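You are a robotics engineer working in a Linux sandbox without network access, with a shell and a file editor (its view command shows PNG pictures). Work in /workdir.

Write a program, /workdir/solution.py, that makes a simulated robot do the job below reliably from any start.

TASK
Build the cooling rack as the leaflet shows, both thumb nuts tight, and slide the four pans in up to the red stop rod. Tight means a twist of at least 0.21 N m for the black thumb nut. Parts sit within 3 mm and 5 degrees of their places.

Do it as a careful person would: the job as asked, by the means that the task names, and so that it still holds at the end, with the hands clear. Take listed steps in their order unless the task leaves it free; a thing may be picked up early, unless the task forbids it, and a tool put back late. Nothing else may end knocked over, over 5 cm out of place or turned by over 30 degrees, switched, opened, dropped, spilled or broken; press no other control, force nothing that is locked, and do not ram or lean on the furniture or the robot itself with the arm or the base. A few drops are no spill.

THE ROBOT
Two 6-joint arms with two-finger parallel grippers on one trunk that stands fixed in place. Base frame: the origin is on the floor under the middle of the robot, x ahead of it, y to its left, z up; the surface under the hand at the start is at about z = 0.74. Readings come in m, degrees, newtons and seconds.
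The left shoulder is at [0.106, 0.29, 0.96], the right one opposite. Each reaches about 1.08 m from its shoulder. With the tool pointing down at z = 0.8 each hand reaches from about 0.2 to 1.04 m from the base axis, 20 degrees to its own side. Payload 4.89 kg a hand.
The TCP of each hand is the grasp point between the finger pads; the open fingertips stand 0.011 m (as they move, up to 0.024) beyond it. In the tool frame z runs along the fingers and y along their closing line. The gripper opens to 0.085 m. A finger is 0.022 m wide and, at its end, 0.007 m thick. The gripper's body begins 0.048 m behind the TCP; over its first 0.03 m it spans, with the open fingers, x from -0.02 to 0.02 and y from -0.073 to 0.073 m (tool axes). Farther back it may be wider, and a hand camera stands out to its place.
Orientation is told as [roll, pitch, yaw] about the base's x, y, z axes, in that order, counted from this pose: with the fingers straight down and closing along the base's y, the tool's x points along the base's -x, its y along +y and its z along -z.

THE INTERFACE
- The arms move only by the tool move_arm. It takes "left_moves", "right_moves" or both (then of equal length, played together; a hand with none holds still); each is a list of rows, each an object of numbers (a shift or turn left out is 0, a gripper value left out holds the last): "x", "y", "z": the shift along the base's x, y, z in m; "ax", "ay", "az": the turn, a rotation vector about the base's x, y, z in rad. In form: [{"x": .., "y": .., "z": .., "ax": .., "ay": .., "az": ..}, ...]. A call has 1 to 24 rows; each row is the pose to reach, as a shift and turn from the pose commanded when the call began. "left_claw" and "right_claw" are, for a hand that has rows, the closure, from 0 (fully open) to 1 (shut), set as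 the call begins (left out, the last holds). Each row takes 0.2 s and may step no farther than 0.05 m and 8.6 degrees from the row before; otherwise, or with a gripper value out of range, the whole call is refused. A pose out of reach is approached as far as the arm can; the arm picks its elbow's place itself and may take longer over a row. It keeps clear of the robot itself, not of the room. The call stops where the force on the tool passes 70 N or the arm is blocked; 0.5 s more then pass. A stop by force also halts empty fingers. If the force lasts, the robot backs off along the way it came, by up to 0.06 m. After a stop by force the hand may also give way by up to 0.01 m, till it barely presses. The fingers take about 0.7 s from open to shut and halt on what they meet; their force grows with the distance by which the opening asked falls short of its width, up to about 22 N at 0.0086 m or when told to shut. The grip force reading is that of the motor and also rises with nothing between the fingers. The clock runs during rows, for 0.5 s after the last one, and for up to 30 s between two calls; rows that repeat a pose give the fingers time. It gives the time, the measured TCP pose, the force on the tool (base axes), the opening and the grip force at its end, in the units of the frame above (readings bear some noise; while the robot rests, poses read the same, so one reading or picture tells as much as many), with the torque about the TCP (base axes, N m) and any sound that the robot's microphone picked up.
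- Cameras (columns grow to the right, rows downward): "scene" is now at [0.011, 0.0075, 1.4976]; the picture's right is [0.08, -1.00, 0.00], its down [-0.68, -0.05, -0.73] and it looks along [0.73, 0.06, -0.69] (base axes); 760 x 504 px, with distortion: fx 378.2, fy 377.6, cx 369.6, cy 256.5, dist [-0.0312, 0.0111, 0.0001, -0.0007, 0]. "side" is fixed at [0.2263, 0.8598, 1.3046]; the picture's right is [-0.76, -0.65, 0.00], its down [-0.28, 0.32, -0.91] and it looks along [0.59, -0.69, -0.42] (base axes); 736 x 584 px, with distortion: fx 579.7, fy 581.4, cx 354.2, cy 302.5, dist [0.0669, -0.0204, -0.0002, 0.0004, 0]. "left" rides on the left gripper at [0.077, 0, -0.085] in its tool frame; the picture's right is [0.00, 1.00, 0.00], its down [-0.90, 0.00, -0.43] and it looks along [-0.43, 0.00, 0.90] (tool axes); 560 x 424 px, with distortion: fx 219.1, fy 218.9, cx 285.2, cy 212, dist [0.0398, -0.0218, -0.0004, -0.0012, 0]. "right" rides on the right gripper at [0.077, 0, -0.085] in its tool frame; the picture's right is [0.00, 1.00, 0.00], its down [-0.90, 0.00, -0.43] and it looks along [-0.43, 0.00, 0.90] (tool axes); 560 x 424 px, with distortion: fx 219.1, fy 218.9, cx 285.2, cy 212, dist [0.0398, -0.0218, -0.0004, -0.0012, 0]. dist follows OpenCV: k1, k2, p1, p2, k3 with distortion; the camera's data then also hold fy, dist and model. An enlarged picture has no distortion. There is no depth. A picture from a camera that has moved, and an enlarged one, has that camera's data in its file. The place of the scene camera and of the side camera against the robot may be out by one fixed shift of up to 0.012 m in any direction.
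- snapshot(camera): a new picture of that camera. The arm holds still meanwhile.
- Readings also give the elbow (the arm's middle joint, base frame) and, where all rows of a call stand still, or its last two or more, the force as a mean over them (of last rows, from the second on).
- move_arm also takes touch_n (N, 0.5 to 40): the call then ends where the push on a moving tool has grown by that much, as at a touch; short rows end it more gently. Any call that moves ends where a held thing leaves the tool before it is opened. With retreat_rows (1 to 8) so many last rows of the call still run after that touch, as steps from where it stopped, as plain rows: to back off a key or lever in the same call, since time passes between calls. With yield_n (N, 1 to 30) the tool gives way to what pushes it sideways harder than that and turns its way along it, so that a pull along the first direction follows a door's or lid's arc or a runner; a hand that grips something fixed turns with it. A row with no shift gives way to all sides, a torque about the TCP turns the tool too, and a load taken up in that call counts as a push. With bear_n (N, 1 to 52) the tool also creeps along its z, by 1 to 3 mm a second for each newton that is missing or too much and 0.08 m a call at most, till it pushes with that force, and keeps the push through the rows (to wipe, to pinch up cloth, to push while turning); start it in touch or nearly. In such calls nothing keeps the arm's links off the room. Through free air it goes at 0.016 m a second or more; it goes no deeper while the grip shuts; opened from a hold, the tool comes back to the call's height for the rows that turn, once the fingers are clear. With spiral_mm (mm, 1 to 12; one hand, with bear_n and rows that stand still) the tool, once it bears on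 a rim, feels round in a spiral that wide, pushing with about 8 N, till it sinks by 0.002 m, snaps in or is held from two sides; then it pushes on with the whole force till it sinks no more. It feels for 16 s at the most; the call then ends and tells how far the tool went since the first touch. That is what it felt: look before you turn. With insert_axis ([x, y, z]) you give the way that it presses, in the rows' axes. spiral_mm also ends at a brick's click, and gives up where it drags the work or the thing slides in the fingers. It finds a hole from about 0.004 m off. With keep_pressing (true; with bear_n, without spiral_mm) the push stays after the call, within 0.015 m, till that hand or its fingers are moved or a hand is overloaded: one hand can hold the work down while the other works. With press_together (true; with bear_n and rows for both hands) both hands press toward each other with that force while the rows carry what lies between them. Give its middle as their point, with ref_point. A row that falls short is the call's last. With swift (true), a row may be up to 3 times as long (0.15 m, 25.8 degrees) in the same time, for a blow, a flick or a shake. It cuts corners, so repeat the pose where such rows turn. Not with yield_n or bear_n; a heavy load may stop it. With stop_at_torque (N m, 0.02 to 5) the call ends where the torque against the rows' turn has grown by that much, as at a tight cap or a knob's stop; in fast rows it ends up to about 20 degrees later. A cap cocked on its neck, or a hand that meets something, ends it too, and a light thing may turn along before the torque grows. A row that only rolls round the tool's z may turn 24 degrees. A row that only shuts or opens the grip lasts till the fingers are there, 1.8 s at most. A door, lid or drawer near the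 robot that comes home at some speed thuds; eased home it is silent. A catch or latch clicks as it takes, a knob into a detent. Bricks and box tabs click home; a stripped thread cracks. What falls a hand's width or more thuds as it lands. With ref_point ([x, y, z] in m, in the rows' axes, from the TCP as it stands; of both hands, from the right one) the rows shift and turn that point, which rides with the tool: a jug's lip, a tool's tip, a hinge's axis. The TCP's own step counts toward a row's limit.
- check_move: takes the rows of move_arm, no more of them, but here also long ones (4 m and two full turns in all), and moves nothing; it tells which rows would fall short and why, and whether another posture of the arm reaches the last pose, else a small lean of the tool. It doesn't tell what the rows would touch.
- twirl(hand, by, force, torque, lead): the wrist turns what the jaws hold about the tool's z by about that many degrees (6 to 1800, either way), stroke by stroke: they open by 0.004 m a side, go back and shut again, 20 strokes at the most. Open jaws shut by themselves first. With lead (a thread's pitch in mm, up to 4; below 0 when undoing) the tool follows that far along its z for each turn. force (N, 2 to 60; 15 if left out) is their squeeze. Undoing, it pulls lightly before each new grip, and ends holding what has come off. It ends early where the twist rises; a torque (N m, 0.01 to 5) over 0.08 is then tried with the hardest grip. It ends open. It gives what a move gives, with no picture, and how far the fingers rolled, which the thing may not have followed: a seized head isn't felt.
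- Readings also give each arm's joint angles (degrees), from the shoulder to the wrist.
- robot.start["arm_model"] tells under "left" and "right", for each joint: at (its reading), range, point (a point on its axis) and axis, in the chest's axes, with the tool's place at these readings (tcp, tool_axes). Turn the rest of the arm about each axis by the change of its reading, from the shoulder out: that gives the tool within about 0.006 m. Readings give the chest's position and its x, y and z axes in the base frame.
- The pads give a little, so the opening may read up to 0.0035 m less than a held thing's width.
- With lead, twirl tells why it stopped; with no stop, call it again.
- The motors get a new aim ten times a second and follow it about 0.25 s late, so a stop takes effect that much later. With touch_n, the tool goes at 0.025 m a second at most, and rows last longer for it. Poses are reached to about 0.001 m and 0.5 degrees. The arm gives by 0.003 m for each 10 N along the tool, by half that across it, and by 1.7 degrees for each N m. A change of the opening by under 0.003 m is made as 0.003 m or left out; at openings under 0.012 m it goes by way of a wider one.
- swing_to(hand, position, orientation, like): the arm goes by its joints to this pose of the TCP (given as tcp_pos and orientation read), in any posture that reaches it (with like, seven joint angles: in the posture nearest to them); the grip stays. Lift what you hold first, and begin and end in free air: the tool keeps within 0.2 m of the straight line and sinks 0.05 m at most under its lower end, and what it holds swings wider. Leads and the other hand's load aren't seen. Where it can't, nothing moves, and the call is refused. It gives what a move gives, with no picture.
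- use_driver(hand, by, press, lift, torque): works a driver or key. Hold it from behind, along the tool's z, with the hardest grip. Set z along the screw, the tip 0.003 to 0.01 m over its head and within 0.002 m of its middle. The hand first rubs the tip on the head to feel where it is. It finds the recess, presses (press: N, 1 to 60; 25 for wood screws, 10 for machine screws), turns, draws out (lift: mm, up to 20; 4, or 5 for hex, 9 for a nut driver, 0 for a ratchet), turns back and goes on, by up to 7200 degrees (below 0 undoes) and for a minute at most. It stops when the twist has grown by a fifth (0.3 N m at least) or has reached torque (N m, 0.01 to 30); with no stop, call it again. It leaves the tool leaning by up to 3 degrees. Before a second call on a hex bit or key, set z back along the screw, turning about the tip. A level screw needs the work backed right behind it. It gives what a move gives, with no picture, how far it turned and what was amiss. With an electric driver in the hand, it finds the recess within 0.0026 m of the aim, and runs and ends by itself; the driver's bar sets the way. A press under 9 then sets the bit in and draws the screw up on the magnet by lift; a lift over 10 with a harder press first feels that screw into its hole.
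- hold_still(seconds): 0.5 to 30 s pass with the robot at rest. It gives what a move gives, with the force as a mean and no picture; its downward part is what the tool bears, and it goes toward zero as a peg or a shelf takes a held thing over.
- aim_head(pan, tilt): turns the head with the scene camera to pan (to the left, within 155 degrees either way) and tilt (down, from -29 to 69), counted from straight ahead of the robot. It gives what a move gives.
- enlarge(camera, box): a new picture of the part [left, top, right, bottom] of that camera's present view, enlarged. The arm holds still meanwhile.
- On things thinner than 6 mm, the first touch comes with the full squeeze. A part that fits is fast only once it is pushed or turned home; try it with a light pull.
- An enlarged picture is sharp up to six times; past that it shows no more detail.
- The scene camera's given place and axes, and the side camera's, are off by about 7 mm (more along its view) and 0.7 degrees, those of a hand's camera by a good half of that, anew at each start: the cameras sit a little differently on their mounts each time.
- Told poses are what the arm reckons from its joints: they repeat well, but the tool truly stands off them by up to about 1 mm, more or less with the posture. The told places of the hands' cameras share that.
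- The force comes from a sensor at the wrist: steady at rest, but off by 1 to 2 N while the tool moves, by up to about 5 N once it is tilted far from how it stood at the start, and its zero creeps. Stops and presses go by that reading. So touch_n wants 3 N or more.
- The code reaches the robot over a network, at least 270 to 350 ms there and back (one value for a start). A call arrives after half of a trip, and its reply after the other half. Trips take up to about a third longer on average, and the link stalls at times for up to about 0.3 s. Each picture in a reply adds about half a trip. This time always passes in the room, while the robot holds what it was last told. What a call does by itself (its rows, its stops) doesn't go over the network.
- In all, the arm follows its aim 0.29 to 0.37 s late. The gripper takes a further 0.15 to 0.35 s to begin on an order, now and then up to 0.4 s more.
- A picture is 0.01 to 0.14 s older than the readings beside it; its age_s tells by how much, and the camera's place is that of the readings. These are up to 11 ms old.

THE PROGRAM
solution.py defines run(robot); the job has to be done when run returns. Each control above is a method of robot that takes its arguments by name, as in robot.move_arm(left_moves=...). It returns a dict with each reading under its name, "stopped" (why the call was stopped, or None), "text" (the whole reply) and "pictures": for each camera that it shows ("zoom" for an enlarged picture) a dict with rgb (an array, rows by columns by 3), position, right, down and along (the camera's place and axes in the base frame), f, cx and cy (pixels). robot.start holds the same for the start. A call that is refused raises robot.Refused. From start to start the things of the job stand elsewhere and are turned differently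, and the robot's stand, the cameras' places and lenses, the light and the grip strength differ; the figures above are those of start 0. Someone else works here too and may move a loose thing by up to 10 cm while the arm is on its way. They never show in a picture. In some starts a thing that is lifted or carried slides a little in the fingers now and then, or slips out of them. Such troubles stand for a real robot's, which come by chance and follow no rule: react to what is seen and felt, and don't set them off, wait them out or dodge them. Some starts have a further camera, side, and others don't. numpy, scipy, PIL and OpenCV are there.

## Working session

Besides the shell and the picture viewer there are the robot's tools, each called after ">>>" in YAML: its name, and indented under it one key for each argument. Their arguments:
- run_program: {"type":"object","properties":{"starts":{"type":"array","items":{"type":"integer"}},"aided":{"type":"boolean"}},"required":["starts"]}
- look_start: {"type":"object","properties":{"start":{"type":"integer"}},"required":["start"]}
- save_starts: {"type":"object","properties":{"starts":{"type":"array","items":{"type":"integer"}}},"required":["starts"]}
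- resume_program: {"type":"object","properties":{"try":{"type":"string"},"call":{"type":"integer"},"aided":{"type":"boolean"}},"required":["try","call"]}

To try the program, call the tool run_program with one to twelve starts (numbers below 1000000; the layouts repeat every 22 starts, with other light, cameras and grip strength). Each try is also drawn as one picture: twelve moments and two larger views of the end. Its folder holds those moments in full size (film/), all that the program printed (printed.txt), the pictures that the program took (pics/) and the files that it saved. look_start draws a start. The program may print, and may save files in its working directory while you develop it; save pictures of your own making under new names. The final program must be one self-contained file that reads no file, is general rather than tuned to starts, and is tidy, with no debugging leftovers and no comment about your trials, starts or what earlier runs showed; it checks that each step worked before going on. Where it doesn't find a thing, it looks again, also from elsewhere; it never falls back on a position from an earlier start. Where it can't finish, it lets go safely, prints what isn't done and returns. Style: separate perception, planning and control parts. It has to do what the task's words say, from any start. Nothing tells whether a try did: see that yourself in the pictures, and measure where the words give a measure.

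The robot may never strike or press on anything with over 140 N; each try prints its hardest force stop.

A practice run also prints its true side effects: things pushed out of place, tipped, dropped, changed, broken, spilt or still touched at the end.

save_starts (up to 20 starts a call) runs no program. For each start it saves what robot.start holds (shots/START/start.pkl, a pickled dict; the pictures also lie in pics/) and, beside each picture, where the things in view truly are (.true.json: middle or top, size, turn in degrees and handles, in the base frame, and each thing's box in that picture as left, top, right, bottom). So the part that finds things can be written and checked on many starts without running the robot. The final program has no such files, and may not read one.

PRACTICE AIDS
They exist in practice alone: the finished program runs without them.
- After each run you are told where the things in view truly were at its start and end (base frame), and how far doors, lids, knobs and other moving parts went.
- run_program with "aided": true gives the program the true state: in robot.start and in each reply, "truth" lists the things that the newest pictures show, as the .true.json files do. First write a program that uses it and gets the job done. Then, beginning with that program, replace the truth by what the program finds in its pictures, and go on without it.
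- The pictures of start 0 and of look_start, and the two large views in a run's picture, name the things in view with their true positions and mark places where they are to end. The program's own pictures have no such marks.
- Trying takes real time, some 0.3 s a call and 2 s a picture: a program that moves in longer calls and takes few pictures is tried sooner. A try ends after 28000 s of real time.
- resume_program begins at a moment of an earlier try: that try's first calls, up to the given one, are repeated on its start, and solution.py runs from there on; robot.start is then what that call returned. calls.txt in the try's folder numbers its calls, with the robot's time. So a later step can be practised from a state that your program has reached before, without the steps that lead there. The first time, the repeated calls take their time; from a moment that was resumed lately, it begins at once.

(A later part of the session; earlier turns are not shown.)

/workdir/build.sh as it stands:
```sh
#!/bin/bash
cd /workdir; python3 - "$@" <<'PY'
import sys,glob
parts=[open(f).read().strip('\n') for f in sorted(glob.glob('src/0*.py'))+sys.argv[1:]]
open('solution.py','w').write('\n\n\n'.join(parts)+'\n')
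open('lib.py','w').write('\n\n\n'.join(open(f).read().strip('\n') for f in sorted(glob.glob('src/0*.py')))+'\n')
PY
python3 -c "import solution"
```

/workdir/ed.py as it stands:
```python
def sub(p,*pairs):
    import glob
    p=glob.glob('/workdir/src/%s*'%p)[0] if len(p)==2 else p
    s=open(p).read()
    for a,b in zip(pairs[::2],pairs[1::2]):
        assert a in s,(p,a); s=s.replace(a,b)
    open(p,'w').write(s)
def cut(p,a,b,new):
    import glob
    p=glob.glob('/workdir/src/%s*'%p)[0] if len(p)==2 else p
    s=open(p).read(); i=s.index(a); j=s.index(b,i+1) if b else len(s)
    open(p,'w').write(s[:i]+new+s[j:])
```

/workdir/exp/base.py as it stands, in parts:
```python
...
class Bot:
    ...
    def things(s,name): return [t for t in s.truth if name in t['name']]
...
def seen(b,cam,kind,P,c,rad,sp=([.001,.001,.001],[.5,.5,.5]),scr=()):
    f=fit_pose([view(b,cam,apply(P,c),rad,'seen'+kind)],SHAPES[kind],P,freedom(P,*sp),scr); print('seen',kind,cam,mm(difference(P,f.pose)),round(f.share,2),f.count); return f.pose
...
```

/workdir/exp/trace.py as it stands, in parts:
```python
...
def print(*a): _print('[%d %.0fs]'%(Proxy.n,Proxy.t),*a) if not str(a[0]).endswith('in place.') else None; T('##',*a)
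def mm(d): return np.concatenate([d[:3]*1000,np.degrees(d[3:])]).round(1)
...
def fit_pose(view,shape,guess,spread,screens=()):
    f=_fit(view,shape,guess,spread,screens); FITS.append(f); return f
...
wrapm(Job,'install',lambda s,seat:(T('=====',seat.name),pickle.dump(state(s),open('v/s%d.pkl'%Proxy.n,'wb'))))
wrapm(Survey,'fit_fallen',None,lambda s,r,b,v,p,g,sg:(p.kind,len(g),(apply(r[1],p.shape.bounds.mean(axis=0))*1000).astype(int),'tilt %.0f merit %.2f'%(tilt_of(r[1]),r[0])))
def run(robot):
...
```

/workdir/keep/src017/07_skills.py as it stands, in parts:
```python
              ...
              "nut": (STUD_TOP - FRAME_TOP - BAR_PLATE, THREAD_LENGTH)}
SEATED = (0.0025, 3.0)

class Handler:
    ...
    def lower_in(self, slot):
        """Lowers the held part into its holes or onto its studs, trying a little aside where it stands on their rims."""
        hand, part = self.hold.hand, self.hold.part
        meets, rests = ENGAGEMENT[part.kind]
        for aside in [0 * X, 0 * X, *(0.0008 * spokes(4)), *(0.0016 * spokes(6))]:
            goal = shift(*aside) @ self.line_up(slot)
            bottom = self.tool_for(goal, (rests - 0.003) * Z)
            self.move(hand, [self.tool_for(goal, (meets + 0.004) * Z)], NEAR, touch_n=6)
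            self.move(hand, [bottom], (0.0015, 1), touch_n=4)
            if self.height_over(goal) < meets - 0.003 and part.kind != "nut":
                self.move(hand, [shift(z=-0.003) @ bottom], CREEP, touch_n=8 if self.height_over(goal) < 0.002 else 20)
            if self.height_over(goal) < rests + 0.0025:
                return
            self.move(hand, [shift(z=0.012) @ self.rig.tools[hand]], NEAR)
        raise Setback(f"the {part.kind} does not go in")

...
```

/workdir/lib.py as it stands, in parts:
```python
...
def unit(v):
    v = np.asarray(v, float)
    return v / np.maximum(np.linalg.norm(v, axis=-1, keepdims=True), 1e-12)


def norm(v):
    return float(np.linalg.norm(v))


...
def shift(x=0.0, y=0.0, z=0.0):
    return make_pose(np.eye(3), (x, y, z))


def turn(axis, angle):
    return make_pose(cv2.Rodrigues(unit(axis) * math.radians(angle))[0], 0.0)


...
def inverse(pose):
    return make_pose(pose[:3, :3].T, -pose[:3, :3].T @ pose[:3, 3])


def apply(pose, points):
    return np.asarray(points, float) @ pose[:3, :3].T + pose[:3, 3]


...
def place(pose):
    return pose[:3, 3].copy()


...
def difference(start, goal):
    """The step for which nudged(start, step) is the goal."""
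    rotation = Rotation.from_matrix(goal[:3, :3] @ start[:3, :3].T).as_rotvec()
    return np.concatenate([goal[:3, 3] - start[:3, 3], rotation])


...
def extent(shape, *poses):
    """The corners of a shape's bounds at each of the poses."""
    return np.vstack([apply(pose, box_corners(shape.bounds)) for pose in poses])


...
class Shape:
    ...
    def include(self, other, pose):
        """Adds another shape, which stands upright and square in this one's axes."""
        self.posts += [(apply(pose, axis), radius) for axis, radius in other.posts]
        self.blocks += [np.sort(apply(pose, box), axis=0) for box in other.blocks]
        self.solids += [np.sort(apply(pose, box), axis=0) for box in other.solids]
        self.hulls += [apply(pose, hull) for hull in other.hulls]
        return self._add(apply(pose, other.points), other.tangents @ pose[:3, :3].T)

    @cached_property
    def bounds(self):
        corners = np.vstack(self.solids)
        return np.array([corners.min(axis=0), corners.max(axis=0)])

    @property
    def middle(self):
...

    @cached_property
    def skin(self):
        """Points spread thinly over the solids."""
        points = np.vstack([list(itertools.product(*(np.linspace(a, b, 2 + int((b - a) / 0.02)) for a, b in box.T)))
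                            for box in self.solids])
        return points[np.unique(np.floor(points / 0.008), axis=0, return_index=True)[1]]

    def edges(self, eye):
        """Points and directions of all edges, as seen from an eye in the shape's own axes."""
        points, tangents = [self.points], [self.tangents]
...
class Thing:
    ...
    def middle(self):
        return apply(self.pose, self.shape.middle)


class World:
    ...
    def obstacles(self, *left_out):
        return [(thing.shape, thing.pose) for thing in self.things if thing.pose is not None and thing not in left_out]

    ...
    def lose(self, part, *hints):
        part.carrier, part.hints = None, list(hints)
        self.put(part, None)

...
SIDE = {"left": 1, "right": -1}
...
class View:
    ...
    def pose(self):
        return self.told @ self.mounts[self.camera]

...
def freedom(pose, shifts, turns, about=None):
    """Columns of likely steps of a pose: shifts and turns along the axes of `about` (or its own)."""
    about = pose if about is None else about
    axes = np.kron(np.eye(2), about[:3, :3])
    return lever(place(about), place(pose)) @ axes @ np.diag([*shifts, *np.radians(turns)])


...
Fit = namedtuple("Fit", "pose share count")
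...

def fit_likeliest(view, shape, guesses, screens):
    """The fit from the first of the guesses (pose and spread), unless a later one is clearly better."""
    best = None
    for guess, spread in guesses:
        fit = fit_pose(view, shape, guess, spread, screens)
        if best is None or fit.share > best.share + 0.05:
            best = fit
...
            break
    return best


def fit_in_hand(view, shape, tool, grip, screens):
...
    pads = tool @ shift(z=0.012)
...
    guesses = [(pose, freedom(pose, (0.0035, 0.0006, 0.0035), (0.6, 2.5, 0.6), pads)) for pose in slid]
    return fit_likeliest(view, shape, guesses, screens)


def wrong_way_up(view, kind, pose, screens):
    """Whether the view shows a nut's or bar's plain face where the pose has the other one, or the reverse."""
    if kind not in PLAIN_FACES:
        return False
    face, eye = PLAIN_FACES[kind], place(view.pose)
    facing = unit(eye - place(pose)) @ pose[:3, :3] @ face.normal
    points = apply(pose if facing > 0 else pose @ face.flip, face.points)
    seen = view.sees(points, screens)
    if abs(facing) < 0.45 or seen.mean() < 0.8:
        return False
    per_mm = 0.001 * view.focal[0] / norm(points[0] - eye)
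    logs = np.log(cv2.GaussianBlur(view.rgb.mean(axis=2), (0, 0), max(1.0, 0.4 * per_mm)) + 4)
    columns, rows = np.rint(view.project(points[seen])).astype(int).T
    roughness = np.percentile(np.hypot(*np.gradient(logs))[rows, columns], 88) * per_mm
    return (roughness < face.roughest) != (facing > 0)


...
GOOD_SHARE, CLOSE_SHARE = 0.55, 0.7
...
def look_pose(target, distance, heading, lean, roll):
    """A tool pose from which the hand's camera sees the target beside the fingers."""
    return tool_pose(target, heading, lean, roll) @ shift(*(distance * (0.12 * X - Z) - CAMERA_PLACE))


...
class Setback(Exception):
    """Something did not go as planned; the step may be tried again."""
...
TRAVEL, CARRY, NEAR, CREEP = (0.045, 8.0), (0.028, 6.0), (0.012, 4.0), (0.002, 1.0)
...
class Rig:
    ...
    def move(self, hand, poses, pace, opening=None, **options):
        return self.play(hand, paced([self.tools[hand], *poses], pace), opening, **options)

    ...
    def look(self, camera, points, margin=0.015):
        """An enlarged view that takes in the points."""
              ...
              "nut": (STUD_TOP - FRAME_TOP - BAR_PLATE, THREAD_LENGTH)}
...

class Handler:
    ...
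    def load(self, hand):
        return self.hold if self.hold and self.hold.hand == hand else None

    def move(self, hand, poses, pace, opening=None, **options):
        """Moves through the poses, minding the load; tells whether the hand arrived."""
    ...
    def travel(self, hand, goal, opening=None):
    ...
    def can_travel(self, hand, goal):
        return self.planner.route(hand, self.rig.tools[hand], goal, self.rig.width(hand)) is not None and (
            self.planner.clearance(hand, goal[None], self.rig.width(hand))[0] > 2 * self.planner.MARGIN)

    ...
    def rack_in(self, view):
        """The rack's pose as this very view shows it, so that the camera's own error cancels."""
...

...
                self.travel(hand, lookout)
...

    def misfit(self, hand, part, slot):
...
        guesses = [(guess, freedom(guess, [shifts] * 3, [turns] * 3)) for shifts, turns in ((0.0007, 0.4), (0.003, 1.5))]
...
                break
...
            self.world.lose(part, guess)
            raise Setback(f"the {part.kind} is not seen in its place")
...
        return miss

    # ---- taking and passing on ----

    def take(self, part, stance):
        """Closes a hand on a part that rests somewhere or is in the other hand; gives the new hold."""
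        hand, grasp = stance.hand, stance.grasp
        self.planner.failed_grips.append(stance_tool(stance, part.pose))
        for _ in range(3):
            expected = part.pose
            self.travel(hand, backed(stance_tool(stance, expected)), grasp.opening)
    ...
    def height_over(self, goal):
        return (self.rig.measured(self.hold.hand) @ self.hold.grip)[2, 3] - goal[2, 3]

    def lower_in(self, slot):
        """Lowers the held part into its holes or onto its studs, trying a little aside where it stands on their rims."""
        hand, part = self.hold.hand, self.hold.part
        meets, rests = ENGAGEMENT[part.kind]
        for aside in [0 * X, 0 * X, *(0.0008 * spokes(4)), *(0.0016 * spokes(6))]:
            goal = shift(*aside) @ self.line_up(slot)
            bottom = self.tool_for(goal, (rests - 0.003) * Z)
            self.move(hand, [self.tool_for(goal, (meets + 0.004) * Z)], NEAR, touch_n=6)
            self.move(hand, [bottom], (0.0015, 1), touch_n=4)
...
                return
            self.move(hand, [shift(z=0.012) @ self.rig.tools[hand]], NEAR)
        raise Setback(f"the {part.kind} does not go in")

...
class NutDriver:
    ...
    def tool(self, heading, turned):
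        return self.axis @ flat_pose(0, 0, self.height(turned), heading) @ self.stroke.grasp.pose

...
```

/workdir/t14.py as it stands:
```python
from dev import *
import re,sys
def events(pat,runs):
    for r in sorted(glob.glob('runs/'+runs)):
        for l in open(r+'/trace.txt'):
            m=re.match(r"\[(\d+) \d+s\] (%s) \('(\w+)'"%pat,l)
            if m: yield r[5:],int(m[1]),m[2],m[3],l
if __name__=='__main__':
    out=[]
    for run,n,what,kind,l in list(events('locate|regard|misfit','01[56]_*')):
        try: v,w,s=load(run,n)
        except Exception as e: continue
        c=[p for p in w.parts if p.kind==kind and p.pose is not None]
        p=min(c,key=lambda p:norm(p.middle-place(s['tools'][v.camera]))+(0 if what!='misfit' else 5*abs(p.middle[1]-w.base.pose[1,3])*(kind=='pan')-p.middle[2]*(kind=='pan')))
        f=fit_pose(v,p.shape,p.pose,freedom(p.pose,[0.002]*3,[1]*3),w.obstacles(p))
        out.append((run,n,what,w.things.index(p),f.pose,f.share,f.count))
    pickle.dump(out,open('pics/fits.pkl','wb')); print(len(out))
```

```bash
cd /workdir && python3 - <<'E'
from ed import *
cut('03','def fit_likeliest','def wrong_way_up','''def fit_likeliest(view, shape, guesses, screens):
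    """The fit from the first of the guesses (pose and spread), unless a later one is clearly better."""
    best = None
    for guess, spread in guesses:
        fit = fit_pose(view, shape, guess, spread, screens)
        if best is None or fit.share > best.share + 0.05:
            best = fit
        if best.share > 0.92:
            break
    return best


def fit_in_hand(view, shape, tool, grip, screens):
    """Where a held shape is: as it was gripped, or slid down and swung round between the pads."""
    pads = tool @ shift(z=0.012)
    down = unit(tool[2, 1] * tool[:3, 1] - Z)
    slid = [shift(*drop * down) @ pads @ turn(Y, swing) @ inverse(pads) @ tool @ grip
            for swing in (0, -7, 7, -14, 14, -22, 22, -32, 32) for drop in (0, 0.005, 0.01, 0.016)]
    guesses = [(pose, freedom(pose, (0.0035, 0.0006, 0.0035), (0.6, 2.5, 0.6), pads)) for pose in slid]
    return fit_likeliest(view, shape, guesses, screens)


''')
cut('07','    def misfit(','    # ---- taking','''    def inspections(self, hand, part, pose):
        """Views of a part in the rack: from where the hand is, if that will do, and then from farther off."""
        if part.kind != "pan":
            yield self.rig.look(hand, extent(part.shape, pose), 0.03)
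        for heading, lean in ((10, 50), (35, 55), (25, 35), (-15, 60)):
            lookout = look_pose(apply(pose, part.shape.middle), 0.28, -SIDE[hand] * heading, lean, 0)
            if self.can_travel(hand, lookout):
                self.travel(hand, lookout)
                yield self.rig.look(hand, extent(part.shape, pose), 0.03)

    def misfit(self, hand, part, slot):
        """The step from a part's slot in the rack to where it is seen."""
        guess, sightings = self.world.base.pose @ slot, []
        guesses = [(guess, freedom(guess, [shifts] * 3, [turns] * 3)) for shifts, turns in ((0.0007, 0.4), (0.003, 1.5))]
        for view in self.inspections(hand, part, guess):
            sightings.append((fit_likeliest(view, part.shape, guesses, self.world.obstacles(part)), view))
            if sightings[-1][0].share >= CLOSE_SHARE:
                break
        fit, view = max(sightings, key=lambda sighting: sighting[0].share, default=(Fit(guess, 0, 0), None))
        if fit.share < (GOOD_SHARE + CLOSE_SHARE) / 2:
            self.world.lose(part, guess)
            raise Setback(f"the {part.kind} is not seen in its place")
        part.pose, miss = fit.pose, difference(self.rack_in(view) @ slot, fit.pose)
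        if part.kind in ("pan", "nut") and abs(miss[2]) < 0.0025:
            # These lie flat on what bears them, so a small miss in height is mostly one of the distance seen.
            ray = part.middle - place(view.pose)
            miss[:3] -= 0.6 * miss[2] * ray / ray[2]
        return miss

''')
sub('01','''    @cached_property
    def skin(self):''','''    @property
    def middle(self):
        return self.bounds.mean(axis=0)

    @cached_property
    def skin(self):''')
import glob
for f in glob.glob('src/0[1-8]*'):
    s=open(f).read(); s=s.replace('shape.bounds.mean(axis=0)','shape.middle'); open(f,'w').write(s)
sub('07','''            if self.height_over(goal) < meets - 0.003 and part.kind != "nut":
                self.move(hand, [shift(z=-0.003) @ bottom], CREEP, touch_n=8 if self.height_over(goal) < 0.002 else 20)
            if self.height_over(goal) < rests + 0.0025:
                return
''','''            for lowest, highest, push in ((rests + 0.0015, meets - 0.0003, 12), (-1, meets - 0.005, 8),
                                          (rests + 0.002, meets - 0.005, 20)):
                if lowest < self.height_over(goal) < highest and (part.kind != "nut" or lowest > 0):
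                    self.move(hand, [shift(z=-0.003) @ bottom], CREEP, touch_n=push)
            if self.height_over(goal) < rests + 0.002:
                return
''','SEATED = (0.0025, 3.0)','SEATED = (0.003, 3.0)')
E
./build.sh exp/trace.py; cat > t19.py <<'E'
from t14 import *
t=time.time()
for run,n,what,kind,l in events('regard','017_*'):
    v,w,s=load(run,n); h=s['hold']; p=w.things[h[1]]
    old,bias=[np.array(eval(x)) for x in re.findall(r'array\((\[[^]]*\])',l)]; sh=float(re.search(r"'([01]\.\d\d)'",l)[1])
    if sh>0.92 and norm(old)<2: continue
    f=fit_in_hand(v,p.shape,s['tools'][h[0]],shift(*bias/1000)@h[2],w.obstacles(p))
    new=mm(difference(np.eye(4),shift(*-bias/1000)@inverse(s['tools'][h[0]])@f.pose@inverse(h[2])))
    if norm(new-old)>1.3 or f.share<.72: print(run[9:],n,kind,old,new.round(1),'%.2f %.2f'%(sh,f.share))
print(time.time()-t)
E
python3 t19.py
```

```text
11 120 nut [-0.6  0.4 -0.4 -0.   0.3  0. ] [ 1.4  0.  -3.2 -0.1  1.9  0. ] 0.92 0.99
15 59 frame [-5.4 -0.  -7.1  0.2  0.3  0.2] [14.1 -0.  21.5  0.3 -0.1  0.1] 0.65 0.89
15 66 frame [-0.1 -0.1 -1.5  0.2  0.4  0. ] [18.6  0.  27.2  0.3 -0.  -0.1] 0.63 0.89
15 73 frame [-0.7  0.1 -0.2  0.3  1.3 -0.1] [18.5  0.  28.   0.4  0.6 -0.3] 0.64 0.90
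15 80 frame [-1.7  0.1 -1.4  0.2  1.2 -0. ] [18.6 -0.2 26.3  0.2  0.5 -0.3] 0.63 0.87
15 87 frame [-5.6  0.1 -2.3  0.2  3.3  0.2] [17.9 -0.1 25.   0.1  0.8 -0.3] 0.63 0.87
15 228 nut [ 0.1 -0.1  0.1 -0.   0.1  0. ] [ 0.   0.2  0.1 -0.   0.1  0. ] 0.71 0.69
20 86 rod [-2.5 -0.2  6.6  0.2 11.2 -0.3] [10.7  0.  11.6  0.4  5.7 -0.5] 0.77 0.98
8 100 rod [-0.8 -0.   1.4  0.  -0.3  0. ] [ 8.5  0.5  6.4  0.2 32.   0.5] 0.81 0.87
8 218 nut [ 0.1 -0.2  0.   0.1 -0.1 -0.1] [ 6.3 -0.3 -9.7 -0.1  4.3  0. ] 0.77 0.83
186.96929383277893
```

```bash
cd /workdir && wc -l src/* && ls runs | tail -20
```

```text
   119 src/00_geometry.py
   347 src/01_shapes.py
    92 src/02_arm.py
   250 src/03_fitting.py
   293 src/04_finding.py
   391 src/05_planning.py
   114 src/06_rig.py
   435 src/07_skills.py
   194 src/08_job.py
  2235 total
015_start8
015_start9
016_start12
016_start13
016_start14
016_start15
016_start16
016_start17
017_start11
017_start12
017_start13
017_start14
017_start15
017_start16
017_start17
017_start18
017_start19
017_start20
017_start21
017_start8
```

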